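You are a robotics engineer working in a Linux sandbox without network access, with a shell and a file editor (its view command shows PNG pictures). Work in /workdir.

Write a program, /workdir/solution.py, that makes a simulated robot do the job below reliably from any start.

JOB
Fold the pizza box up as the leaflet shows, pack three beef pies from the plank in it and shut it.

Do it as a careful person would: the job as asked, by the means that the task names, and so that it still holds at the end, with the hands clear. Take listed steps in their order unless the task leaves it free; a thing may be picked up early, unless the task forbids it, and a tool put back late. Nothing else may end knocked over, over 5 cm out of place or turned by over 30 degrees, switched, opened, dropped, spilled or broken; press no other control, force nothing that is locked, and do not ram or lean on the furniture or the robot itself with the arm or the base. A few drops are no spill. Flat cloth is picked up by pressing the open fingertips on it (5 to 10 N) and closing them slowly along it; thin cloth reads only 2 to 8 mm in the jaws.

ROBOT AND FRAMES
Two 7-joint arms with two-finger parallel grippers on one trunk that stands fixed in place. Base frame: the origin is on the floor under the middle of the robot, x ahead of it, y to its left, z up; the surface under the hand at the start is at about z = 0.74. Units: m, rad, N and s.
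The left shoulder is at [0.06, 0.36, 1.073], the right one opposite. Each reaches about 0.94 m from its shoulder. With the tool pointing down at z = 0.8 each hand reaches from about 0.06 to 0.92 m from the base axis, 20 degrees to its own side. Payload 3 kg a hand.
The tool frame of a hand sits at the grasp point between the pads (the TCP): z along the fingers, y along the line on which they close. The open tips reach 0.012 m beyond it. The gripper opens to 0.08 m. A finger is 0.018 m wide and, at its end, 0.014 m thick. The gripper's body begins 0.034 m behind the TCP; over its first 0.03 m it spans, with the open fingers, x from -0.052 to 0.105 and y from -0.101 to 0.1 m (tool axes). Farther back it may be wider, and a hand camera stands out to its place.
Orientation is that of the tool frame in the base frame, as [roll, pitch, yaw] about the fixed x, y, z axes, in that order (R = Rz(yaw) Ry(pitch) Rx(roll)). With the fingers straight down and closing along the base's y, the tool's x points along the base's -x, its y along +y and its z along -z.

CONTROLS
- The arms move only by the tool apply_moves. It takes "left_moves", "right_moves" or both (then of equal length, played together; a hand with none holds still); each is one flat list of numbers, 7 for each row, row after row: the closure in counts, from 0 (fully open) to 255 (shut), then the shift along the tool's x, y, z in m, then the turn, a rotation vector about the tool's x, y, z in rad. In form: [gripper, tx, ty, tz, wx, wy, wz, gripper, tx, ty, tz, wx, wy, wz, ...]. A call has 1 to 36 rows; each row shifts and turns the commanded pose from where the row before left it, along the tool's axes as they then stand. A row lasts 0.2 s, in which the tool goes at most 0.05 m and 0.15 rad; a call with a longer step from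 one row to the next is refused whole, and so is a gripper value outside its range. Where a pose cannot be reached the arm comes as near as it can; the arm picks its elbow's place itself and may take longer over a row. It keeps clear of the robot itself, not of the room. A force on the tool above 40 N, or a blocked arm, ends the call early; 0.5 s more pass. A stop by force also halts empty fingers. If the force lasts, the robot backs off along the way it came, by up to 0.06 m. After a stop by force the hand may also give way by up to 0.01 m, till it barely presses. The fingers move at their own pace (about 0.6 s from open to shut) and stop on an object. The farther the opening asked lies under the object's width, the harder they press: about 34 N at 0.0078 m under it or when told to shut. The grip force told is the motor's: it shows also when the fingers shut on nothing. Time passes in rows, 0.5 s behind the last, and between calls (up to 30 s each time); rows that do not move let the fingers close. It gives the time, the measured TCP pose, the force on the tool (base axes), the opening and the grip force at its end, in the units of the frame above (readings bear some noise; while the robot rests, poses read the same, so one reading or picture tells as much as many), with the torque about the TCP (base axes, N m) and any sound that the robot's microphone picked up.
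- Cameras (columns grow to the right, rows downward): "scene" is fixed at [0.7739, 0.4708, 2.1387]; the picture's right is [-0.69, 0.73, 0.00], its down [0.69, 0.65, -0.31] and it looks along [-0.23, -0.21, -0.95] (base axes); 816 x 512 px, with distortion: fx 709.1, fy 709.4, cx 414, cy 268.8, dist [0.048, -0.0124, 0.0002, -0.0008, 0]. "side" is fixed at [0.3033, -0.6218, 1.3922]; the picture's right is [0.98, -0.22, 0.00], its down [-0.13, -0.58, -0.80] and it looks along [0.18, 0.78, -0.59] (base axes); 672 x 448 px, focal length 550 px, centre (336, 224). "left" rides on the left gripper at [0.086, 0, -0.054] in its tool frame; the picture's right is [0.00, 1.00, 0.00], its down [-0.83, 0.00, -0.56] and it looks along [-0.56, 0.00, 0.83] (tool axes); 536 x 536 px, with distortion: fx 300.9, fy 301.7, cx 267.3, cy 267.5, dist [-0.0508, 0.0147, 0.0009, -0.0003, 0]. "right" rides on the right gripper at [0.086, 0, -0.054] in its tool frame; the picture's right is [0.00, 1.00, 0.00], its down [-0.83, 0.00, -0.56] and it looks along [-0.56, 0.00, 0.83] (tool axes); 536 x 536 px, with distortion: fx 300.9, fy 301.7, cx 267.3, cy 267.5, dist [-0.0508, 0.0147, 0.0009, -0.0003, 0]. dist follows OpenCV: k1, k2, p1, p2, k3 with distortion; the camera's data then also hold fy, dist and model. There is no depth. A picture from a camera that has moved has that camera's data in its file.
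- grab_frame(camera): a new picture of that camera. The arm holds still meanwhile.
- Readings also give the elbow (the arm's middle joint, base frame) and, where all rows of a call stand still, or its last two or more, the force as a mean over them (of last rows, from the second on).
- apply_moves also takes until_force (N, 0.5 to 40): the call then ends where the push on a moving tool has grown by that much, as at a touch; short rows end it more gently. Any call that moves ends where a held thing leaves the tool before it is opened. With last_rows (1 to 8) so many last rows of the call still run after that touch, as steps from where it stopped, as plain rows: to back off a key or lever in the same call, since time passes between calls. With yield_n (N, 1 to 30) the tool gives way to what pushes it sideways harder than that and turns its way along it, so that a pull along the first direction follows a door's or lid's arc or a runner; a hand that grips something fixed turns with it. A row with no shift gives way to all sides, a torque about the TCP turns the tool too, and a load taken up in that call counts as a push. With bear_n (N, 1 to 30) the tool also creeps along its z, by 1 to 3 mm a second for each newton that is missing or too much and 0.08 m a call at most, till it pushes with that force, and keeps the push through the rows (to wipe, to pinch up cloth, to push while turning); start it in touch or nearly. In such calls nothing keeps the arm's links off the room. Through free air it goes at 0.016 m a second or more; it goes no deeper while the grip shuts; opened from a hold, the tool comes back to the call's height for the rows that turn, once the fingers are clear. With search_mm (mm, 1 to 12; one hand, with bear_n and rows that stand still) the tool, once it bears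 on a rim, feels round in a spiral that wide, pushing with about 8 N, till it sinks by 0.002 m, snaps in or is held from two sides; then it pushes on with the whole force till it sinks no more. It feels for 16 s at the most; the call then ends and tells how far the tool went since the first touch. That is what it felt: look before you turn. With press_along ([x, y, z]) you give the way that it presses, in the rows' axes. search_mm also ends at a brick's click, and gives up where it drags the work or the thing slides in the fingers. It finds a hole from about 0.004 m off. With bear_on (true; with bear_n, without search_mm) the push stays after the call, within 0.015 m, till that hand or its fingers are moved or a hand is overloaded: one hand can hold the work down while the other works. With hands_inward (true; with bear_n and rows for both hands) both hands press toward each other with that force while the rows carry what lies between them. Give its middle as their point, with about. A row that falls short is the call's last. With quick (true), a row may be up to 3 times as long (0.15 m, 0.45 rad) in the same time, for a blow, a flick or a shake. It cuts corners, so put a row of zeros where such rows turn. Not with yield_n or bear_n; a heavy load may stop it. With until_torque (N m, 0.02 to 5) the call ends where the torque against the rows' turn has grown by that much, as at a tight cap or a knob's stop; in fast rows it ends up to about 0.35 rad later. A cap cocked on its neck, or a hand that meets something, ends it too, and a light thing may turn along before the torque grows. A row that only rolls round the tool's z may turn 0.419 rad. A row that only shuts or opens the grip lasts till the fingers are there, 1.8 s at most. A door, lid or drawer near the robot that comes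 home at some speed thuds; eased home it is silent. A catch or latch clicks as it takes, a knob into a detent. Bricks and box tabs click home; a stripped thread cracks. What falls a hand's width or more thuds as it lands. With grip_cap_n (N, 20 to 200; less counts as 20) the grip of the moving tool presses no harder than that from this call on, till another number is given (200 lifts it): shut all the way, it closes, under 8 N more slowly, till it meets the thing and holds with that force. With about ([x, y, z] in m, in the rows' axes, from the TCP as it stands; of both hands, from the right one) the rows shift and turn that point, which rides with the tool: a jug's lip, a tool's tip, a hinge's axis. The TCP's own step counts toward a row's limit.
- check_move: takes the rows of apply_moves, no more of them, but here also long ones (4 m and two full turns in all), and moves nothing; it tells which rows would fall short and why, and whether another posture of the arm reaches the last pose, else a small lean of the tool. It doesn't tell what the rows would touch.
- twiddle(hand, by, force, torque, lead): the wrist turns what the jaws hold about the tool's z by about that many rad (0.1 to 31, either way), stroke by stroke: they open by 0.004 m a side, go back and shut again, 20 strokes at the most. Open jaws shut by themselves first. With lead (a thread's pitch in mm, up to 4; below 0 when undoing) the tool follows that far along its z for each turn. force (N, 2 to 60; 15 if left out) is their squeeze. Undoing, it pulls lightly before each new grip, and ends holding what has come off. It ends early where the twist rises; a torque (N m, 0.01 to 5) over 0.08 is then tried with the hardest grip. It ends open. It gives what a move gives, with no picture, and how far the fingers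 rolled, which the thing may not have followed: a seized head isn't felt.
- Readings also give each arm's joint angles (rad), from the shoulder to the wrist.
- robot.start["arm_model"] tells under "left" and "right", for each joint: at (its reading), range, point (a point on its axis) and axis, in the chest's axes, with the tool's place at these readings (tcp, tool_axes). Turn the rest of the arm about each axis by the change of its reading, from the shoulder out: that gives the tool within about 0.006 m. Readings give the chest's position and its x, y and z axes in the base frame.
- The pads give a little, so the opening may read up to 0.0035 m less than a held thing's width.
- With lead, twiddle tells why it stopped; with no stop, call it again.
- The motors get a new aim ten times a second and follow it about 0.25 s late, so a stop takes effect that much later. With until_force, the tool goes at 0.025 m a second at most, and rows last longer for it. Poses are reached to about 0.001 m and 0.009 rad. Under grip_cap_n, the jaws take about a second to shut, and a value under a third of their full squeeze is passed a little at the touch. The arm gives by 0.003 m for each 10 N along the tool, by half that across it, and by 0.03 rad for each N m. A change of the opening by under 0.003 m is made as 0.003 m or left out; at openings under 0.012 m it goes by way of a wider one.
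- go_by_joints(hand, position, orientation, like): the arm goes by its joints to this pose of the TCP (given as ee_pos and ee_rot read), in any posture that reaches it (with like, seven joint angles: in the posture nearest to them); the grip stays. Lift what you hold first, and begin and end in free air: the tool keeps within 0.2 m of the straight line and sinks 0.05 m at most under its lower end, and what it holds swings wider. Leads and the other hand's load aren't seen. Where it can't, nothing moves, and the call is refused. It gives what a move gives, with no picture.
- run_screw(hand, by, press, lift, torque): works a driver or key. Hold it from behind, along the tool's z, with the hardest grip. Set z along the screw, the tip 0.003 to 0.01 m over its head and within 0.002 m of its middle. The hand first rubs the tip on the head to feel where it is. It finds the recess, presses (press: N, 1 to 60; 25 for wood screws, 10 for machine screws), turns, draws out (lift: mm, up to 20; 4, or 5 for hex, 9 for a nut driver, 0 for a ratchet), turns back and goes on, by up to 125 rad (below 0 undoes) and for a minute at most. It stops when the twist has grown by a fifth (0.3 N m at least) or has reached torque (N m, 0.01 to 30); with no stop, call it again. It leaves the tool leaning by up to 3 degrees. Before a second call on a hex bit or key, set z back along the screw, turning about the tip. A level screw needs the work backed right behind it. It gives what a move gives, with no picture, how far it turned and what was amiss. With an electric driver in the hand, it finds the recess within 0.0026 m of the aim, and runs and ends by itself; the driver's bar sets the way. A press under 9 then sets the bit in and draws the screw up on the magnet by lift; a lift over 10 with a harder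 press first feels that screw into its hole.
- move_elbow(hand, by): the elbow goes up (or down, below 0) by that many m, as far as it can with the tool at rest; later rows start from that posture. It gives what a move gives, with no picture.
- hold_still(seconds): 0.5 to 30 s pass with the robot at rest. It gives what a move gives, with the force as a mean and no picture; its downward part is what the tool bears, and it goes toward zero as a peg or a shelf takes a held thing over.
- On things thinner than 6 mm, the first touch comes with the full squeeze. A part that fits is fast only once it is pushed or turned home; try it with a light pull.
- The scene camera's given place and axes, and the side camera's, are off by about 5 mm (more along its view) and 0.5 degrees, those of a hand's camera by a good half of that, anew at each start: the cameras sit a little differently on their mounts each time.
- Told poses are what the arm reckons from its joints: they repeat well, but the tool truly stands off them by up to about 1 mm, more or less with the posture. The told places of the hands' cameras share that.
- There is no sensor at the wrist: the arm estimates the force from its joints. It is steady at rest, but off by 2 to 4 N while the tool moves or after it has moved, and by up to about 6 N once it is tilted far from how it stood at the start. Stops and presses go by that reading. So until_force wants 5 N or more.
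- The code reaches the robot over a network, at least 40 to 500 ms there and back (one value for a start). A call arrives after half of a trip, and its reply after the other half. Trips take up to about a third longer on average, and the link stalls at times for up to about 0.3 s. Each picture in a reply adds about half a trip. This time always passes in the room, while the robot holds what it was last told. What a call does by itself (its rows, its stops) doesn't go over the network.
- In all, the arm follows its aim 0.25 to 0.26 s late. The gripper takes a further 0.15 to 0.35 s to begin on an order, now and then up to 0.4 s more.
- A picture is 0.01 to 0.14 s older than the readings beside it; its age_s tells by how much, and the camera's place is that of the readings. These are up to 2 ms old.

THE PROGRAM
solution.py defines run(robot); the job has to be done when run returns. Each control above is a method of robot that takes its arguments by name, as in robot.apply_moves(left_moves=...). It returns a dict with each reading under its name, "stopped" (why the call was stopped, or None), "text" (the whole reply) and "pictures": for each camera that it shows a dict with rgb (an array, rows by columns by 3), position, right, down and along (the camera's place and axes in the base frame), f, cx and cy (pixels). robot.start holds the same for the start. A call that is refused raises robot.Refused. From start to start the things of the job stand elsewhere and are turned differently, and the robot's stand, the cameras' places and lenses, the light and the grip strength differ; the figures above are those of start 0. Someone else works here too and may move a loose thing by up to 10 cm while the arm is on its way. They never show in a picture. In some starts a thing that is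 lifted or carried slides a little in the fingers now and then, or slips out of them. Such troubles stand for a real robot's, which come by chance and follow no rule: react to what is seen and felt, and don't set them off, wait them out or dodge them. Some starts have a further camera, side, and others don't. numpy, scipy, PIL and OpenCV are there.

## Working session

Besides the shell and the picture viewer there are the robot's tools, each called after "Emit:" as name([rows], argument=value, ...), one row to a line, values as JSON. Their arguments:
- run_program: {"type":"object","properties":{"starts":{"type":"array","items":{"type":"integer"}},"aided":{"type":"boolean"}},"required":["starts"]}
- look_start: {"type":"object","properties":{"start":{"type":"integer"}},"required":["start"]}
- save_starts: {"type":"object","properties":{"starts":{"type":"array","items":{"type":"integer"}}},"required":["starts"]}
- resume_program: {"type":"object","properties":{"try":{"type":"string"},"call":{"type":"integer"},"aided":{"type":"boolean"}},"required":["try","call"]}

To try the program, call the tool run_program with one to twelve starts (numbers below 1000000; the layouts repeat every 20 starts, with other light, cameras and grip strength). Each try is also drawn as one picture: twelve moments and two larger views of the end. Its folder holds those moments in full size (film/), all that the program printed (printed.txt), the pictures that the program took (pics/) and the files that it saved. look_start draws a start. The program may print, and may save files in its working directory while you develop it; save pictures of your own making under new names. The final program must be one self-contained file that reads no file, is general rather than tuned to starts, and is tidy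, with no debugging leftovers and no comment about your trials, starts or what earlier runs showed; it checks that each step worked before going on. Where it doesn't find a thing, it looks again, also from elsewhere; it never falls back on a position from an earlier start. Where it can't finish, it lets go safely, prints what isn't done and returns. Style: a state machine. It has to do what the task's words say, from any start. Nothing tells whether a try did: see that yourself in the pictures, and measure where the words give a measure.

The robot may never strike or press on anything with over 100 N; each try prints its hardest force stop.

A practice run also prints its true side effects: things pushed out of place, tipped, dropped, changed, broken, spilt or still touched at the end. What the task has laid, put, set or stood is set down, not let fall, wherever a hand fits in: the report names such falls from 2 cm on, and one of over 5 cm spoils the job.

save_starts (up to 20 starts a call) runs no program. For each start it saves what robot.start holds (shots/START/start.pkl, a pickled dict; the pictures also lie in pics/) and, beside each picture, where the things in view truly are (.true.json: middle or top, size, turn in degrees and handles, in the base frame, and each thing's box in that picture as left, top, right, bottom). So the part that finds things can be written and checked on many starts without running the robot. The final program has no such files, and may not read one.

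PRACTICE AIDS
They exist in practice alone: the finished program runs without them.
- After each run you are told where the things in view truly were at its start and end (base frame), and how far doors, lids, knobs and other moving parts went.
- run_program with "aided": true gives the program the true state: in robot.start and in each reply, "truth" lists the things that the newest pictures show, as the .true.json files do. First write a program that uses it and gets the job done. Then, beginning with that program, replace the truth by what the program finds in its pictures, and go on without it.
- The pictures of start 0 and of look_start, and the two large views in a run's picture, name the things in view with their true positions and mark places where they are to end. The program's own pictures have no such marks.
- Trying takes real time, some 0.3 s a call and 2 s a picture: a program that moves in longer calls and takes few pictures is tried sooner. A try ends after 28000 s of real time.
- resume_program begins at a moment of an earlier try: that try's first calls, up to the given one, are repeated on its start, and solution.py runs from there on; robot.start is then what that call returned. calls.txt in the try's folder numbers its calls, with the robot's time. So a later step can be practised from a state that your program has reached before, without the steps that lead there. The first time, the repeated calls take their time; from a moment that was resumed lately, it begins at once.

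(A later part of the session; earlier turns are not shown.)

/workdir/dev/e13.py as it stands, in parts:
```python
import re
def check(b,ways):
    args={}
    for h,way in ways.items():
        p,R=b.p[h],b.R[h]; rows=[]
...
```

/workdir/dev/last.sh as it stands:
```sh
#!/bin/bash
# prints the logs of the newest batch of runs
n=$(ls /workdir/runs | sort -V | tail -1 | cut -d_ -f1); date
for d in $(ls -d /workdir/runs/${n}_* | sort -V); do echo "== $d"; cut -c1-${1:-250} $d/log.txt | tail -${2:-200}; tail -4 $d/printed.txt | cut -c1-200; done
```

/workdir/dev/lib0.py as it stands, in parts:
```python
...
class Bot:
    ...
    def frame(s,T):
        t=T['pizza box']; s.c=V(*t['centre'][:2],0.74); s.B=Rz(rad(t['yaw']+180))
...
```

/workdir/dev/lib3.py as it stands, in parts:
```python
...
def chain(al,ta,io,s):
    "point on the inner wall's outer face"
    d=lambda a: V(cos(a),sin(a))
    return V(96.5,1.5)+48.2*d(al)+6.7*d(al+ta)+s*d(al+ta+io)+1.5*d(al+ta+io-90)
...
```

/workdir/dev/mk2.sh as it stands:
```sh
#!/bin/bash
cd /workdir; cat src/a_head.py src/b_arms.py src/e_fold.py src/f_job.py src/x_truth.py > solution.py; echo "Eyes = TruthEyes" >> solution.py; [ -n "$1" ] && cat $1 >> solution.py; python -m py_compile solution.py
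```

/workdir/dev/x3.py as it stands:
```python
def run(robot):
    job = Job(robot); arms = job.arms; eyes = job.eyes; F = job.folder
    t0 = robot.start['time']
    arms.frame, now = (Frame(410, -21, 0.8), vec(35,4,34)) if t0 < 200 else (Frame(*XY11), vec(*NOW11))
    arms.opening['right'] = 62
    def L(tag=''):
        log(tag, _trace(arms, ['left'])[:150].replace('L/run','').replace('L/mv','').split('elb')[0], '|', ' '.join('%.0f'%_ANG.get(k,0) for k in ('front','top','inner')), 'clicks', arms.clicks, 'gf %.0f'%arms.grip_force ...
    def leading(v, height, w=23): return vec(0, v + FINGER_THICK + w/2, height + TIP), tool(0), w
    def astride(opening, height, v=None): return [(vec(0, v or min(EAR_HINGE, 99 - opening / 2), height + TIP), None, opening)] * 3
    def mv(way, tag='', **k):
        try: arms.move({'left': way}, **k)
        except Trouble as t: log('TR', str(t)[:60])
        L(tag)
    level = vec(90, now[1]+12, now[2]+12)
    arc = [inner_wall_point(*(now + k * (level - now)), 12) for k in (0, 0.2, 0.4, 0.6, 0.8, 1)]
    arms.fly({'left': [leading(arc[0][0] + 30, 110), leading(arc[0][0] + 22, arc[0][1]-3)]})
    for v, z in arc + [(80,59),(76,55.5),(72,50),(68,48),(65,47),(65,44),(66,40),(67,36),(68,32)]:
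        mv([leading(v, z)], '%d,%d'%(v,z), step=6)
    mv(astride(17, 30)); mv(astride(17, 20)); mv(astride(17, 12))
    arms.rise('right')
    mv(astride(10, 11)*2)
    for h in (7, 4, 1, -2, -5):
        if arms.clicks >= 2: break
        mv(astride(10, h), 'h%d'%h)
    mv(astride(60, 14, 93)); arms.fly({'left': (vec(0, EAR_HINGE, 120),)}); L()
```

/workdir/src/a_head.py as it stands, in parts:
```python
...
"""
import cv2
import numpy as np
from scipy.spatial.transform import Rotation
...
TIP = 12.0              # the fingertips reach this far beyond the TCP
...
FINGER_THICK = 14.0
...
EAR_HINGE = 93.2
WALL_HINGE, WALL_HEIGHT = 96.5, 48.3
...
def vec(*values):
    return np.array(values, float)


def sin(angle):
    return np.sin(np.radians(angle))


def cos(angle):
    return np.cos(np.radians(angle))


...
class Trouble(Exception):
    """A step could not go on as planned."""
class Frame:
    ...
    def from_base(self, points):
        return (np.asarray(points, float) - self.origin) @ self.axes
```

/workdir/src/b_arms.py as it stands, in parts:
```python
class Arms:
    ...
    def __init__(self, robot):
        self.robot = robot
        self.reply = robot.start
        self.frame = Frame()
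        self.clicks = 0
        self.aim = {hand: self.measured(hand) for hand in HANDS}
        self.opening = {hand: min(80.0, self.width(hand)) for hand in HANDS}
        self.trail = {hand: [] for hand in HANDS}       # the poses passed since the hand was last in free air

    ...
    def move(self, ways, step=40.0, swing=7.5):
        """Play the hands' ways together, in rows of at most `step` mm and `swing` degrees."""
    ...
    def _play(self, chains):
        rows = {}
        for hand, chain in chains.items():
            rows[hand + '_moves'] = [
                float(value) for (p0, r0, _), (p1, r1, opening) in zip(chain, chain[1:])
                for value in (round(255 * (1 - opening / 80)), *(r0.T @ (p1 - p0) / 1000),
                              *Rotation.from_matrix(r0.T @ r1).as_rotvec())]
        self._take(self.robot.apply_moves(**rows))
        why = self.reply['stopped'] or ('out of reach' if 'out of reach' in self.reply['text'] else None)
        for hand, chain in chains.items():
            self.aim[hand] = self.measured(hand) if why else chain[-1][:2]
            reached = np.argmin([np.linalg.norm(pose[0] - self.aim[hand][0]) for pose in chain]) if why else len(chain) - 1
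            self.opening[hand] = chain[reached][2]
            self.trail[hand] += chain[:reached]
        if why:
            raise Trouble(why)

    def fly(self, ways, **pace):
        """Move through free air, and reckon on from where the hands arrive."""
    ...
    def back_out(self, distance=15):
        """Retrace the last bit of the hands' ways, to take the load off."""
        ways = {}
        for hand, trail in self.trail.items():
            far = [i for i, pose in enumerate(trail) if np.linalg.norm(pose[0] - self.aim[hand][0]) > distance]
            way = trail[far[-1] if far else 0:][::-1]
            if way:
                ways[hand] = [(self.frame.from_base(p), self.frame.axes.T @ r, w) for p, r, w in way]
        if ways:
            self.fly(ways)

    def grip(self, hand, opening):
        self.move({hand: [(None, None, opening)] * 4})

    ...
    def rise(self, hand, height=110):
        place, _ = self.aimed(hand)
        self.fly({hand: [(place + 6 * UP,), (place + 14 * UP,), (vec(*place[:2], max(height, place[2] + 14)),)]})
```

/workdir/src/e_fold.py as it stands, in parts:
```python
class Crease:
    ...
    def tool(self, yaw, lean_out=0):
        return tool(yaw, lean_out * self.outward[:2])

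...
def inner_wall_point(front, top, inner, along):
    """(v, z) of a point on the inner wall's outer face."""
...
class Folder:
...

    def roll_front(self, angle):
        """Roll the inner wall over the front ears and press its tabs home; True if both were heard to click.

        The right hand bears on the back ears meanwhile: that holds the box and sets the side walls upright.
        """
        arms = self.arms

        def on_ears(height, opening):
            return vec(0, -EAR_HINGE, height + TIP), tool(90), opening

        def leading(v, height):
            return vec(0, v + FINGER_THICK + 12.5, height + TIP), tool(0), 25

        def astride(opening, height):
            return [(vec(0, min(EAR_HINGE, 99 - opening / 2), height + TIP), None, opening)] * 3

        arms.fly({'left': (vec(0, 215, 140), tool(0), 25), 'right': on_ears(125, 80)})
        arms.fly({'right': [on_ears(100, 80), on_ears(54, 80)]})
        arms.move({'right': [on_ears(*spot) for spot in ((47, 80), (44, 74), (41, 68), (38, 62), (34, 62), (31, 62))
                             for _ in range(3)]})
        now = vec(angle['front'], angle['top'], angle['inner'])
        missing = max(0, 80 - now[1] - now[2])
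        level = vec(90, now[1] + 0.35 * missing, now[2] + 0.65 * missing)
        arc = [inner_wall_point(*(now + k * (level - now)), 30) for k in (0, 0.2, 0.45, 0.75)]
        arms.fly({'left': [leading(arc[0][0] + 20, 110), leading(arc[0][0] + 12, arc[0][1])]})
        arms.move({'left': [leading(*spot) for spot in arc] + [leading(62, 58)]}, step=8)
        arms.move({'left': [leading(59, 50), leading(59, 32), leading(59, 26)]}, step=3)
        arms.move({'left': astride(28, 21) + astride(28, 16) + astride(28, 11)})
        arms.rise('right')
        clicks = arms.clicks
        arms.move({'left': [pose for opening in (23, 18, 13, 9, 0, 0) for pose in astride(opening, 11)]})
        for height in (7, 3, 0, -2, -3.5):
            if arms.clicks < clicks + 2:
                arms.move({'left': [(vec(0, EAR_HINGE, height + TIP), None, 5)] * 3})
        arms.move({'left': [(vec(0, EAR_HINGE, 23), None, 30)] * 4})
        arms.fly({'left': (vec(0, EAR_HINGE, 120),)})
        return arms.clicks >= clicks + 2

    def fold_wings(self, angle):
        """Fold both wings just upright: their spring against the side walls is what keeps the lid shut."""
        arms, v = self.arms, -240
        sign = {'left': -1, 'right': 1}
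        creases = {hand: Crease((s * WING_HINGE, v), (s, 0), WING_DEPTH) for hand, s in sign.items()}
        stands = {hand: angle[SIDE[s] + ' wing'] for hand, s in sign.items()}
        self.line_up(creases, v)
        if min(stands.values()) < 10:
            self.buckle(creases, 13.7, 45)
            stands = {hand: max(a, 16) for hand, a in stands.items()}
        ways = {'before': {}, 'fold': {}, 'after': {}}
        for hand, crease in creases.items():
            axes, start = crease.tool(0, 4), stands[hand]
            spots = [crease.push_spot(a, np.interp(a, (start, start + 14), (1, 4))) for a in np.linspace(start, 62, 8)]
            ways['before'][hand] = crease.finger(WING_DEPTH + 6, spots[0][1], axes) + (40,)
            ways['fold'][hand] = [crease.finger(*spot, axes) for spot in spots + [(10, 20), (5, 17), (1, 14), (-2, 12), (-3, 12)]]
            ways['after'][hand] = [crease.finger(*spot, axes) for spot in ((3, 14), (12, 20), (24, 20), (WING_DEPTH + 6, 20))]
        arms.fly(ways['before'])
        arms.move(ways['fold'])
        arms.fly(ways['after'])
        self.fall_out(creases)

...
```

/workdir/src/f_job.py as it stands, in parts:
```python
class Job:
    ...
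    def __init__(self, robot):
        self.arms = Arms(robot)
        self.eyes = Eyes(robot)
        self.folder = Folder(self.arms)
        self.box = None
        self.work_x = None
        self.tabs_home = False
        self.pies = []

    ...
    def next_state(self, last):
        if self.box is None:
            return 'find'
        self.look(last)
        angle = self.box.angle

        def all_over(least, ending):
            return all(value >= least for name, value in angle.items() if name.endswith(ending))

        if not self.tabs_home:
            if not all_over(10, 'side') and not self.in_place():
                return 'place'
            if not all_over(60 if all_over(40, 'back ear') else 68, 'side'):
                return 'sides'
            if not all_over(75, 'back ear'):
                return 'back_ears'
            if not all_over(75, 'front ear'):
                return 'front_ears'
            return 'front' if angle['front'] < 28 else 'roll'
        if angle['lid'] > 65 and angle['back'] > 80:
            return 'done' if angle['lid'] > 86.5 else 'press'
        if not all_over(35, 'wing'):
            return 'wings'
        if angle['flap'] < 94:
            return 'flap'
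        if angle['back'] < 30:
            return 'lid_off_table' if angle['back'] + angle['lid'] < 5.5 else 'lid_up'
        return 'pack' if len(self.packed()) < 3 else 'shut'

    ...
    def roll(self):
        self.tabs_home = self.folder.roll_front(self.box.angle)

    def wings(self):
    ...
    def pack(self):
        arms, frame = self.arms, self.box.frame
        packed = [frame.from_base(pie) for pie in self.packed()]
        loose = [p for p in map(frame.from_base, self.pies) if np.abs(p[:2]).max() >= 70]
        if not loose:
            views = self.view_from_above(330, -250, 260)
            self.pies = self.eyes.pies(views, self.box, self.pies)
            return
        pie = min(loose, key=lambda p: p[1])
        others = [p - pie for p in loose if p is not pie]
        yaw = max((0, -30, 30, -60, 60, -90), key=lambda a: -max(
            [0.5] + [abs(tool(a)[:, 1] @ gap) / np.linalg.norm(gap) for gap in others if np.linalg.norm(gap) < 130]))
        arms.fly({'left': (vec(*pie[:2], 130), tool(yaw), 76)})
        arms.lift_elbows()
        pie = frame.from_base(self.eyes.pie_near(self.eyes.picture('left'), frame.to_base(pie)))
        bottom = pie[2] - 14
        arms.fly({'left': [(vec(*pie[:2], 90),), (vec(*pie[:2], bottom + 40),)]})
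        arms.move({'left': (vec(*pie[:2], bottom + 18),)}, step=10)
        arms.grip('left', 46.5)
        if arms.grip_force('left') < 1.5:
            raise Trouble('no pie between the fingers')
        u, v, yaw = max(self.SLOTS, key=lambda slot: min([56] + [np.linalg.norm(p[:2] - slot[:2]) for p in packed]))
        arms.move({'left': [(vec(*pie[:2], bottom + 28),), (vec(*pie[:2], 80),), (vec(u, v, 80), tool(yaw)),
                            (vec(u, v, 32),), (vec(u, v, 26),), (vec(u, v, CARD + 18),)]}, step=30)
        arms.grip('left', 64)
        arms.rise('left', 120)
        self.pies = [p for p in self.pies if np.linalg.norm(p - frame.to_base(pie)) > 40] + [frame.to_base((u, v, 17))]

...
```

```bash
cd /workdir; dev/last.sh 200
```

```text
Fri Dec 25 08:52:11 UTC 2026
== /workdir/runs/063_start15
146,44 187  l[0 173 56] e[0.3 0.9 -0.3] F[1 3 -1] w25  | 45 6 39 clicks 0 gf 0
135,53 189  l[1 162 65] e[0.6 0.3 -0.4] F[1 3 -1] w25  | 52 6 40 clicks 0 gf 0
123,60 190  l[1 150 72] e[0.9 0.1 0.2] F[1 3 0] w25  | 57 7 42 clicks 0 gf 0
111,63 191  l[1 138 76] e[1 1.3 0.1] F[2 4 1] w24  | 68 7 42 clicks 0 gf 0
97,64 192  l[1 124 78] e[1.2 0.4 0.6] F[-0 4 4] w24  | 79 8 45 clicks 0 gf 0
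84,63 193  l[1 111 76] e[0.9 0.7 0.7] F[0 3 3] w24  | 90 10 46 clicks 0 gf 0
80,59 194  l[1 107 72] e[1.2 1.9 1.1] F[1 9 6] w24  | 91 17 58 clicks 0 gf 0
76,55 195  l[1 103 69] e[1.4 2 1.8] F[1 9 7] w24  | 91 26 60 clicks 0 gf 0
72,50 196  l[2 99 66] e[1.7 1.9 4.4] F[0 10 15] w23  | 91 53 46 clicks 0 gf 0
68,48 197  l[2 94 64] e[1.9 0.4 4.4] F[1 5 15] w24  | 91 58 48 clicks 0 gf 0
65,47 198  l[2 91 63] e[2.3 0.2 4 ] F[1 5 13] w24  | 91 58 49 clicks 0 gf 0
65,44 199  l[2 90 63] e[2.4 -0.3 6.6] F[0 6 19] w24  | 91 58 49 clicks 0 gf 0
66,40 199  l[2 90 62] e[2.5 -1.5 10 ] F[-3 5 29] w24  | 91 59 50 clicks 0 gf 0
67,36 200  l[3 90 61] e[2.6 -2.4 13.5] F[-4 4 37] w24  | 91 60 50 clicks 0 gf 0
STOP 201 mv l[3 88 62] e[0 0 0] F[1 1 4] w25 elb 60 -10 top=56 fBe=96 fFe=94 nBe=96 nFe=94 fS=87 nS=88
    stopped in row 1 (left hand): the force on the tool passed its limit at 47 N (the readings are from after the 
TR stopped in row 1 (left hand): the force on the tool passed i
68,32 201  l[3 88 62] e[0 0 0] F[1 1 4] w25  | 91 56 51 clicks 0 gf 0
 202  l[0 90 42] e[0.4 -0.5 0.1] F[2 -3 4] w17  | 88 83 79 clicks 0 gf 2
 204  l[-0 90 33] e[-0.4 -1 0.9] F[2 -5 5] w17  | 89 82 83 clicks 0 gf 3
 205  l[0 89 26] e[0.1 -1.3 2.1] F[-0 -2 8] w18  | 89 81 85 clicks 0 gf 6
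 208  l[-0 93 25] e[-0.1 -0.7 2 ] F[1 -0 8] w12  | 90 70 105 clicks 0 gf 12
h7 209  l[0 93 23] e[0.3 -0.4 4 ] F[-1 1 12] w11  | 90 70 106 clicks 0 gf 10
h4 210  l[1 93 19] e[0.6 -0.4 3.1] F[1 0 12] w11  | 90 70 107 clicks 0 gf 10
h1 212  l[1 93 19] e[0.6 -0.3 5.8] F[0 1 17] w11  | 90 70 107 clicks 0 gf 9
h-2 213  l[1 93 19] e[0.7 -0.3 8.6] F[-2 3 24] w11  | 90 70 107 clicks 0 gf 8
h-5 214  l[1 93 19] e[0.8 -0.3 11.6] F[-4 6 36] w11  | 90 70 107 clicks 0 gf 7
 216  l[-0 95 24] e[-0.1 2 -1.8] F[1 2 -1] w60  | 90 70 107 clicks 0 gf 0
 217 L l[0 95 118] e[0 0 0] F[-1 -0 0] w60  | 90 70 107 clicks 0 gf 0
```

```bash
cd /workdir; grep -v "^[0-9]* L/" runs/063_start15/trace.txt | cut -c1-170 | sed -n 6,22p; ls runs/063_start15/pics | tail -5; ls runs/063_start15/film
```

```text
192 mv l[1 124 78] e[1.2 0.4 0.6] F[-0 4 4] w24 elb 49 -10 top=8 inner=45 front=79
193 mv l[1 111 76] e[0.9 0.7 0.7] F[0 3 3] w24 elb 52 -10 front=90
194 mv l[1 107 72] e[1.2 1.9 1.1] F[1 9 6] w24 elb 54 -10 top=17 inner=58 fFe=93 nFe=93
195 mv l[1 103 69] e[1.4 2 1.8] F[1 9 7] w24 elb 55 -9 top=26 inner=60 fFe=100 nFe=100
196 mv l[2 99 66] e[1.7 1.9 4.4] F[0 10 15] w23 elb 57 -9 top=53 inner=46 fFe=108 nFe=108
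197 mv l[2 94 64] e[1.9 0.4 4.4] F[1 5 15] w24 elb 58 -9 top=58 inner=48
198 mv l[2 91 63] e[2.3 0.2 4 ] F[1 5 13] w24 elb 59 -9 
199 mv l[2 90 63] e[2.4 -0.3 6.6] F[0 6 19] w24 elb 59 -9 
199 mv l[2 90 62] e[2.5 -1.5 10 ] F[-3 5 29] w24 elb 59 -10 inner=50
200 mv l[3 90 61] e[2.6 -2.4 13.5] F[-4 4 37] w24 elb 59 -10 top=60 fFe=106 fS=90
STOP 201 mv l[3 88 62] e[0 0 0] F[1 1 4] w25 elb 60 -10 top=56 fBe=96 fFe=94 nBe=96 nFe=94 fS=87 nS=88
202 mv l[0 90 42] e[0.4 -0.5 0.1] F[2 -3 4] w17 elb 62 -10 top=83 inner=79 front=88 nFe=90 fFe=90 fS=88
204 mv l[-0 90 33] e[-0.4 -1 0.9] F[2 -5 5] w17 elb 63 -10 inner=83
205 mv l[0 89 26] e[0.1 -1.3 2.1] F[-0 -2 8] w18 elb 62 -10 inner=85 top=81
206 rise r[2 -92 108] e[0.5 0.4 -1.9] F[-0 1 -1] w62 elb 62 -5 fBe=91 nBe=91
208 mv l[-0 93 25] e[-0.1 -0.7 2 ] F[1 -0 8] w12 elb 64 -6 inner=105 top=70
209 mv l[0 93 23] e[0.3 -0.4 4 ] F[-1 1 12] w11 elb 63 -6 
00_180s.png
01_180s.png
02_190s.png
03_190s.png
04_190s.png
05_200s.png
06_200s.png
07_211s.png
08_211s.png
09_211s.png
10_217s.png
11_217s.pngls: cannot access 'runs/063_start15/pics': No such file or directory
```

```bash
cd /workdir; python - <<'EOF'
s=open('dev/x3.py').read()
a=s.index("    for v, z in arc +"); 
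s=s[:a]+'''    mv([leading(*p) for p in arc])
    for v, z in [(80,59),(76,55.5),(72,50),(66,50),(69,50),(69,46),(69,42),(68,36)]:
        mv([leading(v, z)], '%d,%d'%(v,z), step=6)
    mv(astride(17, 30)); mv(astride(17, 14))
    arms.rise('right')
    for w in (8, 5, 0):
        mv(astride(w, 13)*2, 'w%d'%w)
        for h in (7, 4, 1, -2):
            if arms.clicks >= 2: break
            mv(astride(w, h), 'h%d'%h)
        if arms.clicks >= 2: break
    mv(astride(60, 14, 93)); arms.fly({'left': (vec(0, EAR_HINGE, 120),)}); L()
'''
s=s.replace("('front','top','inner'))","('front','top','inner','far front ear'))").replace("*XY11","558,-18,0.8").replace("*NOW11","34,8,31")
open('dev/x3.py','w').write(s)
EOF
dev/mk2.sh dev/x3.py
```

```text
(no output)
```

Emit:
resume_program(try="060_start15", call=111, aided=true)

```text
start 15: the program ran to its end; ended at 209 s after 20 calls; force stops 0; side effects: none; picture: runs/064_start15/film.png
truly, at the start (base frame, m): pizza box middle [0.387, 0.09, 0.741], turned -175.0 degrees; beef pie middle [0.513, 0.53, 0.766], turned -144.0 degrees; pizza box inside top [0.388, 0.088, 0.743], turned -175.0 degrees; beef pie middle [0.378, 0.388, 0.766], turned 136.0 degrees; beef pie middle [0.436, 0.467, 0.766], turned 176.0 degrees; plank middle [0.441, 0.463, 0.746], turned -44.0 degrees; pizza box left side middle [0.503, 0.101, 0.741], turned to 0.0 degrees (shut 90.0, open 0.0); pizza box left back ear middle [0.513, -0.019, 0.741], turned to 0.0 degrees (shut 90.0, open 0.0); pizza box left front ear middle [0.491, 0.222, 0.741], turned to -0.0 degrees (shut 90.0, open 0.0); pizza box back wall middle [0.398, -0.03, 0.741], turned to -0.0 degrees (shut 90.0, open 0.0); pizza box front wall middle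 [0.376, 0.21, 0.741], turned to -0.0 degrees (shut 90.0, open 0.0); pizza box wall top middle [0.374, 0.238, 0.741], turned to -0.0 degrees (shut 90.0, open 0.0); pizza box inner wall middle [0.371, 0.264, 0.741], turned to 0.0 degrees (shut 90.0, open 0.0); box leaflet middle [0.692, -0.086, 0.873], turned -95.0 degrees; pizza box right side middle [0.272, 0.079, 0.741], turned to 0.0 degrees (shut 90.0, open 0.0); pizza box left lid wing middle [0.515, -0.139, 0.741], turned to 0.0 degrees (shut 90.0, open 0.0)
truly, at the end (base frame, m): pizza box middle [0.409, -0.02, 0.742], turned -179.0 degrees; beef pie middle [0.513, 0.53, 0.766], turned -144.0 degrees; pizza box inside top [0.409, -0.022, 0.743], turned -179.0 degrees; beef pie middle [0.378, 0.388, 0.766], turned 136.0 degrees; beef pie middle [0.436, 0.467, 0.766], turned 176.0 degrees; pizza box wall top middle [0.408, 0.074, 0.79], turned to 80.1 degrees (shut 90.0, open 0.0); pizza box inner wall middle [0.408, 0.07, 0.767], turned to 98.9 degrees (shut 90.0, open 0.0); pizza box front wall middle [0.408, 0.077, 0.766], turned to 89.5 degrees (shut 90.0, open 0.0); pizza box left back ear middle [0.476, -0.112, 0.766], turned to 90.5 degrees (shut 90.0, open 0.0); pizza box right back ear middle [0.346, -0.113, 0.766], turned to 90.8 degrees (shut 90.0, open 0.0); pizza box back wall middle [0.411, -0.141, 0.742], turned to -0.3 degrees (shut 90.0, open 0.0); pizza box left front ear middle [0.471, 0.074, 0.766], turned to 89.6 degrees (shut 90.0, open 0.0); pizza box right front ear middle [0.346, 0.073, 0.766], turned to 89.6 degrees (shut 90.0, open 0.0); pizza box left side middle [0.501, -0.019, 0.766], turned to 88.8 degrees (shut 90.0, open 0.0); pizza box right side middle [0.317, -0.021, 0.766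], turned to 88.8 degrees (shut 90.0, open 0.0); pizza box lid middle [0.412, -0.256, 0.741], turned to 0.2 degrees (shut 90.0, open 0.0)
truly, parts that move: pizza box left side turns from 90 (shut) to 0 (open) degrees: 0 at the start, 0 to 89 on the way, 88.8 at the end; pizza box left back ear turns from 90 (shut) to 0 (open) degrees: 0 at the start, 0 to 95.1 on the way, 90.5 at the end; pizza box left front ear turns from 90 (shut) to 0 (open) degrees: -0 at the start, -0 to 108.2 on the way, 89.6 at the end; pizza box back wall turns from 90 (shut) to 0 (open) degrees: -0 at the start, -0.3 to 0.3 on the way, -0.3 at the end; pizza box front wall turns from 90 (shut) to 0 (open) degrees: -0 at the start, -0 to 91.3 on the way, 89.5 at the end; pizza box wall top turns from 90 (shut) to 0 (open) degrees: -0 at the start, -0 to 88.5 on the way, 80.1 at the end; pizza box inner wall turns from 90 (shut) to 0 (open) degrees: 0 at the start, 0 to 105.9 on the way, 98.9 at the end; pizza box right side turns from 90 (shut) to 0 (open) degrees: 0 at the start, 0 to 89.9 on the way, 88.8 at the end
```

```bash
cd /workdir; dev/last.sh 200
```

```text
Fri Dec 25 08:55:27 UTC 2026
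== /workdir/runs/064_start15
 187  l[1 112 76] e[0.8 1.3 0.9] F[2 5 3] w24  | 90 10 45 90 clicks 0 gf 0
80,59 188  l[1 108 72] e[0.6 2.5 1 ] F[1 9 5] w24  | 91 16 57 93 clicks 0 gf 0
76,55 189  l[1 104 69] e[1.2 2.7 2 ] F[1 9 5] w24  | 91 26 60 102 clicks 0 gf 0
72,50 190  l[1 100 67] e[1.4 2.3 5.2] F[2 11 14] w23  | 91 45 49 108 clicks 0 gf 0
66,50 191  l[1 92 65] e[1.4 0.6 3.4] F[0 5 7] w24  | 91 49 51 105 clicks 0 gf 0
69,50 192  l[1 93 65] e[1.2 -1.1 3 ] F[-1 0 7] w22  | 88 50 56 90 clicks 0 gf 1
69,46 193  l[1 93 62] e[1.2 -1.1 3.7] F[2 0 8] w22  | 88 62 58 90 clicks 0 gf 0
69,42 194  l[1 93 57] e[1.4 -1.1 3.5] F[1 -1 9] w22  | 86 74 58 89 clicks 0 gf 0
68,36 195  l[1 91 51] e[0.9 -2.4 2.8] F[1 -2 8] w22  | 87 77 68 89 clicks 0 gf 2
 196  l[1 90 44] e[0.7 -0.7 1.6] F[3 -2 3] w17  | 88 87 72 90 clicks 0 gf 2
 198  l[1 88 32] e[1.4 -2.4 5.6] F[2 -2 13] w19  | 89 88 74 90 clicks 0 gf 11
w8 201  l[2 89 31] e[1.6 -3.7 6.4] F[-0 -3 16] w15  | 89 77 92 90 clicks 0 gf 26
h7 202  l[2 89 31] e[1.6 -3.7 12.1] F[-4 0 33] w15  | 90 74 96 91 clicks 0 gf 23
h4 204  l[1 92 20] e[1.4 -0.9 4.1] F[1 2 12] w9  | 90 74 106 90 clicks 0 gf 14
h1 205  l[1 92 19] e[1.4 -1.2 5.7] F[1 2 15] w9  | 90 80 101 90 clicks 0 gf 15
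  NOTE t=206 heard: click, click
h-2 206  l[1 92 18] e[1.5 -1.1 7.7] F[0 3 22] w9  | 90 81 100 90 clicks 2 gf 15
 208  l[0 94 25] e[0.4 0.6 -0.5] F[1 1 -3] w60  | 90 80 99 90 clicks 2 gf 0
 209 L l[0 95 118] e[0 0 0] F[1 2 -1] w60  | 90 80 99 90 clicks 2 gf 0
```

```bash
cd /workdir; grep -A1 "^STOP" runs/060_start11/log.txt | cut -c1-250; grep -rh "left the tool" runs/*/log.txt | cut -c1-200 | sort | uniq -c | head
```

```text
STOP 241 roll_front/roll l[0 94 24] e[0 0 0] F[2 -1 -1] w12 elb 64 -43 inner=107 top=72
    stopped in row 11 (left hand): the held thing left the tool; the commanded pose is now the measured one
--
STOP 262 roll_front/roll l[0 127 61] e[0 0 0] F[3 1 4] w25 elb 57 -50 top=56 inner=68 front=48
    stopped in row 6 (left hand): the force on the tool passed its limit at 40 N (the readings are from after the 
--
STOP 287 roll_front/roll l[1 84 62] e[0 0 0] F[1 0 5] w25 elb 53 -51 inner=67 top=55
    stopped in row 10 (left hand): the force on the tool passed its limit at 47 N (the readings are from after the
      1     stopped in row 11 (left hand): the held thing left the tool; the commanded pose is now the measured one
      2   STOP stopped in row 4 (left hand): the held thing left the tool; the commanded pose is now the 
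      1   TROUBLE stopped in row 11 (left hand): the held thing left the tool; the commanded pose 
```

```bash
cd /workdir; python - <<'EOF'
s=open('src/e_fold.py').read()
a=s.index("    def roll_front(self, angle):"); b=s.index("    def fold_wings(")
s=s[:a]+'''    def roll_front(self, angle):
        """Roll the inner wall over the front ears, and end with the fingers astride the double wall.

        A fingertip runs over the narrow top strip, for both its creases have to bend alike. The right hand
        bears on the back ears meanwhile: that holds the box and sets the side walls upright.
        """
        arms = self.arms

        def on_ears(height, opening):
            return vec(0, -EAR_HINGE, height + TIP), tool(90), opening

        def leading(v, height):
            return vec(0, v + FINGER_THICK + 11.5, height + TIP), tool(0), 23

        arms.fly({'left': (vec(0, 215, 140), tool(0), 23), 'right': on_ears(125, 80)})
        arms.fly({'right': [on_ears(100, 80), on_ears(54, 80)]})
        arms.move({'right': [on_ears(*spot) for spot in ((47, 80), (44, 74), (41, 68), (38, 62), (34, 62), (31, 62))
                             for _ in range(3)]})
        now = vec(angle['front'], angle['top'], angle['inner'])
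        if now[1] + now[2] < 72:
            way = [inner_wall_point(*(now + k * vec(90 - now[0], 12, 12)), 12) for k in np.linspace(0, 1, 6)]
            way += [(80, 59), (76, 55.5)]
        else:
            way = [(WALL_HINGE + WALL_HEIGHT * cos(a) + 1, WALL_HEIGHT * sin(a) - 12) for a in np.linspace(now[0], 90, 4)]
            way += [(94, 40), (92, 50), (88, 56), (80, 55)]
        arms.fly({'left': [leading(way[0][0] + 30, 110), leading(way[0][0] + 22, way[0][1] - 3)]})
        arms.move({'left': [leading(*spot) for spot in way + [(72, 50), (72, 50), (66, 50), (69, 50), (69, 50)]]}, step=6)
        arms.move({'left': [leading(*spot) for spot in ((69, 42), (68, 36), (66, 30), (62, 20), (61, 9))]}, step=3)
        arms.rise('right')

    def straddle_front(self):
        self.arms.fly({'left': [(vec(0, EAR_HINGE, 120), tool(0), 60), (vec(0, EAR_HINGE - 5, 30),)]})

    def seat_tabs(self, count):
        """Pinch the double wall lightly and press it down with the palm until so many tabs have clicked home."""
        arms, goal = self.arms, self.arms.clicks + count
        for opening, height in ((8, 13), (8, 3), (8, -1), (8, -4), (4, 13), (4, 3), (4, -2), (4, -5)):
            if arms.clicks < goal:
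                arms.move({'left': [(vec(0, EAR_HINGE, height + TIP), None, opening)] * (6 if height > 10 else 3)}, step=5)
        arms.move({'left': [(vec(0, EAR_HINGE, 14 + TIP), None, opening) for opening in (14, 14, 30, 30, 70, 70, 70)]})
        arms.fly({'left': (vec(0, EAR_HINGE, 120),)})

'''+s[b:]
open('src/e_fold.py','w').write(s)

s=open('src/f_job.py').read()
s=s.replace("self.tabs_home = False","self.clicks_before_roll = None")
s=s.replace("        if not self.tabs_home:\n","        if self.loose_tabs():\n            if angle['front'] > 82 and self.clicks_before_roll is not None:\n                return 'tabs'\n")
s=s.replace('''        self.tabs_home = self.folder.roll_front(self.box.angle)
''','''        self.clicks_before_roll = self.arms.clicks
        self.folder.roll_front(self.box.angle)
        self.folder.seat_tabs(self.loose_tabs())

    def tabs(self):
        self.folder.straddle_front()
        self.folder.seat_tabs(self.loose_tabs())

    def loose_tabs(self):
        return 2 if self.clicks_before_roll is None else max(0, 2 - (self.arms.clicks - self.clicks_before_roll))
''')
open('src/f_job.py','w').write(s)

s=open('src/b_arms.py').read()
s=s.replace("        self.clicks = 0\n","        self.clicks = 0\n        self.carrying = False\n")
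s=s.replace('''        if why:
            raise Trouble(why)
''','''        if why and (self.carrying or 'left the tool' not in why):
            raise Trouble(why)
        if why and len(chain) > 2:      # the fingers only brushed past the card
            row = min(max(2, int(re.search(r'row (\\d+)', why + ' row 2').group(1))), len(chain) - 1)
            self.move({hand: self._waypoints(chain[row:]) for hand, chain in chains.items()})

    def _waypoints(self, poses):
        return [(self.frame.from_base(place), self.frame.axes.T @ axes, opening) for place, axes, opening in poses]
''')
s=s.replace("ways[hand] = [(self.frame.from_base(p), self.frame.axes.T @ r, w) for p, r, w in way]","ways[hand] = self._waypoints(way)")
open('src/b_arms.py','w').write(s)
s=open('src/a_head.py').read()
s=s.replace("import cv2\n","import re\n\nimport cv2\n")
open('src/a_head.py','w').write(s)
s=open('src/f_job.py').read()
s=s.replace('''        arms.move({'left': [(vec(*pie[:2], bottom + 28),)''','''        arms.carrying = True
        arms.move({'left': [(vec(*pie[:2], bottom + 28),)''')
s=s.replace('''        arms.grip('left', 64)
''','''        arms.carrying = False
        arms.grip('left', 64)
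''')
open('src/f_job.py','w').write(s)
EOF
dev/mk2.sh
```

```text
(no output)
```

Emit:
run_program(starts=[11,15], aided=true)

```text
start 11: the program ran to its end; ended at 480 s after 287 calls; force stops 0; side effects: pz pie broken; picture: runs/065_start11/film.png
truly, at the start (base frame, m): pizza box middle [0.67, 0.062, 0.741], turned 142.0 degrees; beef pie middle [0.676, 0.449, 0.766], turned -50.0 degrees; pizza box inside top [0.669, 0.061, 0.743], turned 142.0 degrees; beef pie middle [0.578, 0.461, 0.766], turned -10.0 degrees; beef pie middle [0.774, 0.46, 0.766], turned -90.0 degrees; pizza box back wall middle [0.597, -0.033, 0.741], turned to -0.0 degrees (shut 90.0, open 0.0); pizza box right back ear middle [0.506, 0.038, 0.741], turned to 0.0 degrees (shut 90.0, open 0.0); pizza box left back ear middle [0.688, -0.103, 0.741], turned to 0.0 degrees (shut 90.0, open 0.0); pizza box lid middle [0.526, -0.124, 0.741], turned to 0.0 degrees (shut 90.0, open 0.0); pizza box right side middle [0.579, 0.133, 0.741], turned to 0.0 degrees (shut 90.0, open 0.0); pizza box left side middle [0.762, -0.008, 0.741], turned to 0.0 degrees (shut 90.0, open 0.0); pizza box right lid wing middle [0.44, -0.062, 0.741], turned to 0.0 degrees (shut 90.0, open 0.0); pizza box left lid wing middle [0.608, -0.192, 0.741], turned to 0.0 degrees (shut 90.0, open 0.0); pizza box front wall middle [0.744, 0.158, 0.741], turned to -0.0 degrees (shut 90.0, open 0.0); pizza box right front ear middle [0.654, 0.23, 0.741], turned to -0.0 degrees (shut 90.0, open 0.0); pizza box wall top middle [0.761, 0.18, 0.741], turned to -0.0 degrees (shut 90.0, open 0.0)
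truly, at the end (base frame, m): pizza box middle [0.549, 0.075, 0.741], turned -165.0 degrees; beef pie middle [0.578, 0.107, 0.757], turned -90.0 degrees; pizza box inside top [0.55, 0.074, 0.743], turned -165.0 degrees; beef pie middle [0.508, 0.089, 0.757], turned -51.0 degrees; beef pie middle [0.559, 0.037, 0.757], turned -101.0 degrees; pizza box right lid wing middle [0.503, -0.133, 0.85], turned to 49.2 degrees (shut 90.0, open 0.0); pizza box left lid wing middle [0.694, -0.081, 0.85], turned to 51.4 degrees (shut 90.0, open 0.0); pizza box lid flap middle [0.613, -0.159, 0.915], turned to 101.8 degrees (shut 90.0, open 0.0); pizza box lid middle [0.601, -0.115, 0.838], turned to 9.8 degrees (shut 90.0, open 0.0); pizza box right back ear middle [0.511, -0.031, 0.766], turned to 90.7 degrees (shut 90.0, open 0.0); pizza box left back ear middle [0.637, 0.002, 0.766], turned to 89.7 degrees (shut 90.0, open 0.0); pizza box back wall middle [0.58, -0.036, 0.756], turned to 37.4 degrees (shut 90.0, open 0.0); pizza box right side middle [0.46, 0.051, 0.766], turned to 88.7 degrees (shut 90.0, open 0.0); pizza box left side middle [0.638, 0.099, 0.766], turned to 88.6 degrees (shut 90.0, open 0.0); box leaflet middle [1.001, 0.124, 0.873], turned -92.0 degrees; pizza box wall top middle [0.525, 0.166, 0.79], turned to 79.9 degrees (shut 90.0, open 0.0)
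truly, parts that move: pizza box back wall turns from 90 (shut) to 0 (open) degrees: -0 at the start, -0.5 to 38.2 on the way, 37.4 at the end; pizza box right back ear turns from 90 (shut) to 0 (open) degrees: 0 at the start, 0 to 157.6 on the way, 90.7 at the end; pizza box left back ear turns from 90 (shut) to 0 (open) degrees: 0 at the start, -7.9 to 156.6 on the way, 89.7 at the end; pizza box lid turns from 90 (shut) to 0 (open) degrees: 0 at the start, -2 to 25.6 on the way, 9.8 at the end; pizza box right side turns from 90 (shut) to 0 (open) degrees: 0 at the start, 0 to 131.7 on the way, 88.7 at the end; pizza box left side turns from 90 (shut) to 0 (open) degrees: 0 at the start, 0 to 139.7 on the way, 88.6 at the end; pizza box right lid wing turns from 90 (shut) to 0 (open) degrees: 0 at the start, 0 to 99.3 on the way, 49.2 at the end; pizza box left lid wing turns from 90 (shut) to 0 (open) degrees: 0 at the start, 0 to 102.1 on the way, 51.4 at the end
pack: stopped in row 9 (left hand): the held thing left the tool; the commanded pose is now the measured one
shut: out of reach
shut: stopped in row 3 (left hand): the arm was blocked (arm near the other arm); the commanded pose is now the measured one

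start 15: the program ran to its end; ended at 465 s after 276 calls; force stops 2, the hardest at 40 N; side effects: none; picture: runs/065_start15/film.png
truly, at the start (base frame, m): pizza box middle [0.387, 0.09, 0.741], turned -175.0 degrees; beef pie middle [0.513, 0.53, 0.766], turned -144.0 degrees; pizza box inside top [0.388, 0.088, 0.743], turned -175.0 degrees; beef pie middle [0.378, 0.388, 0.766], turned 136.0 degrees; beef pie middle [0.436, 0.467, 0.766], turned 176.0 degrees; plank middle [0.441, 0.463, 0.746], turned -44.0 degrees; pizza box left side middle [0.503, 0.101, 0.741], turned to 0.0 degrees (shut 90.0, open 0.0); pizza box left back ear middle [0.513, -0.019, 0.741], turned to 0.0 degrees (shut 90.0, open 0.0); pizza box left front ear middle [0.491, 0.222, 0.741], turned to -0.0 degrees (shut 90.0, open 0.0); pizza box back wall middle [0.398, -0.03, 0.741], turned to -0.0 degrees (shut 90.0, open 0.0); pizza box front wall middle [0.376, 0.21, 0.741], turned to -0.0 degrees (shut 90.0, open 0.0); pizza box wall top middle [0.374, 0.238, 0.741], turned to -0.0 degrees (shut 90.0, open 0.0); pizza box inner wall middle [0.371, 0.264, 0.741], turned to 0.0 degrees (shut 90.0, open 0.0); box leaflet middle [0.692, -0.086, 0.873], turned -95.0 degrees; pizza box right side middle [0.272, 0.079, 0.741], turned to 0.0 degrees (shut 90.0, open 0.0); pizza box left lid wing middle [0.515, -0.139, 0.741], turned to 0.0 degrees (shut 90.0, open 0.0)
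truly, at the end (base frame, m): pizza box middle [0.384, 0.122, 0.741], turned -165.0 degrees; beef pie middle [0.417, 0.154, 0.757], turned 106.0 degrees; pizza box inside top [0.385, 0.12, 0.743], turned -165.0 degrees; beef pie middle [0.347, 0.136, 0.757], turned 177.0 degrees; beef pie middle [0.396, 0.084, 0.757], turned 127.0 degrees; pizza box left lid wing middle [0.478, 0.116, 0.845], turned to 83.8 degrees (shut 90.0, open 0.0); pizza box right lid wing middle [0.306, 0.069, 0.845], turned to 83.9 degrees (shut 90.0, open 0.0); pizza box lid flap middle [0.377, 0.148, 0.907], turned to 102.1 degrees (shut 90.0, open 0.0); pizza box left side middle [0.473, 0.146, 0.766], turned to 88.6 degrees (shut 90.0, open 0.0); pizza box right front ear middle [0.299, 0.195, 0.766], turned to 89.6 degrees (shut 90.0, open 0.0); pizza box lid middle [0.397, 0.077, 0.856], turned to 56.6 degrees (shut 90.0, open 0.0); pizza box right side middle [0.296, 0.097, 0.766], turned to 88.6 degrees (shut 90.0, open 0.0); pizza box left front ear middle [0.42, 0.228, 0.766], turned to 89.7 degrees (shut 90.0, open 0.0); pizza box wall top middle [0.36, 0.212, 0.79], turned to 78.9 degrees (shut 90.0, open 0.0); pizza box left back ear middle [0.472, 0.049, 0.766], turned to 91.4 degrees (shut 90.0, open 0.0); pizza box inner wall middle [0.361, 0.208, 0.767], turned to 100.1 degrees (shut 90.0, open 0.0)
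truly, parts that move: pizza box left side turns from 90 (shut) to 0 (open) degrees: 0 at the start, 0 to 137.1 on the way, 88.6 at the end; pizza box left back ear turns from 90 (shut) to 0 (open) degrees: 0 at the start, -4 to 157.8 on the way, 91.4 at the end; pizza box left front ear turns from 90 (shut) to 0 (open) degrees: -0 at the start, -3.8 to 156 on the way, 89.7 at the end; pizza box back wall turns from 90 (shut) to 0 (open) degrees: -0 at the start, -0.6 to 89.7 on the way, 38.9 at the end; pizza box front wall turns from 90 (shut) to 0 (open) degrees: -0 at the start, -0.2 to 90.9 on the way, 89.5 at the end; pizza box wall top turns from 90 (shut) to 0 (open) degrees: -0 at the start, -0.2 to 80.4 on the way, 78.9 at the end; pizza box inner wall turns from 90 (shut) to 0 (open) degrees: 0 at the start, 0 to 108.1 on the way, 100.1 at the end; pizza box right side turns from 90 (shut) to 0 (open) degrees: 0 at the start, 0 to 135.9 on the way, 88.6 at the end
front: stopped in row 3 (left hand): the force on the tool passed its limit at 40 N (the readings are from after the stop); the commanded pose is now the measured one
front: stopped in row 3 (right hand): the force on the tool passed its limit at 40 N (the readings are from after the stop); the commanded pose is now the measured one
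shut: out of reach
```

```bash
cd /workdir; dev/last.sh 200
```

```text
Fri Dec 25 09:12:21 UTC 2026
== /workdir/runs/065_start11
first         t=3 box 670 62 -37.7 
calib         t=17 box 670 62 -37.7 
find          t=20 box 670 62 -37.7 
feel          t=51 box 670 62 -37.7 
place         t=79 box 555 -19 0.3 
sides         t=111 box 558 -18 0.6 fS=82 nS=77
back_ears     t=150 box 559 -18 0.5 fS=75 nS=72 fBe=91 nBe=92
front_ears    t=189 box 559 -18 0.5 fS=77 nS=74 fFe=90 nFe=91
front         t=219 box 561 -19 1.1 front=33 top=10 inner=28
  NOTE t=246 heard: click, click
roll          t=253 box 561 -20 0.9 fS=89 nS=89 front=90 top=80 inner=99
wings         t=278 box 566 -19 0.5 fW=50 nW=41
flap          t=315 box 568 -19 0.5 flap=102
lid_off_table t=344 box 569 -19 0.3 back=12 lid=-2 flap=99
  NOTE t=359 the left forearm leant on something, up to 15 N
  NOTE t=368 the left forearm leant on something, up to 14 N
lid_up        t=376 box 571 -20 1.5 back=37 lid=10 nW=31 flap=102
wings         t=390 box 549 75 15.2 nW=49
pie           t=393 box 549 75 15.2 
STOP 400 pack l[206 197 81] e[0 0 0] F[0 -2 -2] w40 elb -69 15 
    stopped in row 9 (left hand): the held thing left the tool; the commanded pose is now the measured one
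  TROUBLE stopped in row 9 (left hand): the held thing left the tool; the commanded pose i
pack          t=406 box 549 75 15.3 
pie           t=409 box 549 75 15.3 
pack          t=423 box 549 75 15.3 
pie           t=426 box 549 75 15.3 
pack          t=444 box 549 75 15.3 
pie           t=448 box 549 75 15.3 
pack          t=464 box 549 75 15.3 
STOP 468 line_up/shut_lid l[-147 -182 266] e[0 0 0] F[1 0 -1] w80 r[150 -239 259] e[0 0 0] F[-2 1 2] w80 elb 31 -65 
     left hand out of reach, approached as far as the arm can: row 10 (row 10: the arm would meet the other arm; short by 0.019 m and 0.0 rad)
  TROUBLE out of reach
shut          t=473 box 549 75 15.3 
STOP 478 shut_lid/shut l[-148 -206 243] e[0 0 0] F[3 -1 -2] w0 r[151 -230 243] e[0 0 0] F[-1 1 1] w0 elb 29 -66 
    stopped in row 3 (left hand): the arm was blocked (arm near the other arm); the commanded pose is now the meas
  TROUBLE stopped in row 3 (left hand): the arm was blocked (arm near the other arm); the 
pack: stopped in row 9 (left hand): the held thing left the tool; the commanded pose is now the measured one
shut: out of reach
shut: stopped in row 3 (left hand): the arm was blocked (arm near the other arm); the commanded pose is now the measured one
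== /workdir/runs/065_start15
first         t=3 box 387 90 5.2 
calib         t=16 box 387 90 5.2 
find          t=19 box 387 90 5.2 
feel          t=22 box 387 90 5.2 
place         t=40 box 407 -20 -0.1 
sides         t=69 box 409 -21 0.2 fS=81 nS=80
back_ears     t=108 box 409 -21 0.2 fS=73 nS=73 fBe=91 nBe=90
front_ears    t=146 box 410 -21 0.2 fS=76 nS=76 fFe=90 nFe=91
STOP 156 lift_edge/raise_front l[-0 208 13] e[0 0 0] F[0 2 -0] w20 elb 33 -40 
    stopped in row 3 (left hand): the force on the tool passed its limit at 40 N (the readings are from after the 
  TROUBLE stopped in row 3 (left hand): the force on the tool passed its limit at 40 N (th
front         t=164 box 411 -21 0.0 
STOP 180 raise_front/front l[-0 196 19] e[0 0 0] F[0 1 0] w21 elb 36 -45 top=2
    stopped in row 3 (right hand): the force on the tool passed its limit at 40 N (the readings are from after the
  TROUBLE stopped in row 3 (right hand): the force on the tool passed its limit at 40 N (t
front         t=188 box 412 -32 0.3 top=2 inner=12
front         t=217 box 413 -32 0.9 front=37 top=5 inner=28
  NOTE t=244 heard: click, click
roll          t=251 box 413 -31 1.2 fS=89 nS=89 front=90 top=80 inner=100
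wings         t=273 box 414 -30 1.1 fW=44 nW=44
flap          t=308 box 416 -30 0.7 flap=102
lid_off_table t=338 box 416 -30 0.9 back=12 lid=-2 flap=99
  NOTE t=353 the left forearm leant on something, up to 11 N
  NOTE t=362 the left forearm leant on something, up to 5 N
lid_up        t=370 box 418 -31 1.5 back=39 lid=8 nW=34 flap=102
wings         t=385 box 400 64 14.5 back=41 fW=51 nW=48 flap=100
pie           t=388 box 400 64 14.5 
pack          t=403 box 400 64 14.5 back=39
pie           t=406 box 400 64 14.5 
pack          t=422 box 400 64 14.5 
pie           t=425 box 400 64 14.5 
pack          t=443 box 400 64 14.5 
STOP 462 fall_out/shut_lid l[-148 140 157] e[0 0 0] F[3 1 -2] w0 r[145 82 162] e[0 0 0] F[-0 1 -1] w0 elb -308 -25 lid=57
     left hand out of reach, approached as far as the arm can: row 5 (row 5: joint 2, 4 at its end (1 is at the shoulder); short by 0.013 m and 0.0 rad)
  TROUBLE out of reach
front: stopped in row 3 (left hand): the force on the tool passed its limit at 40 N (the readings are from after the stop); the commanded pose is now the measured one
front: stopped in row 3 (right hand): the force on the tool passed its limit at 40 N (the readings are from after the stop); the commanded pose is now the measured one
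shut: out of reach
```

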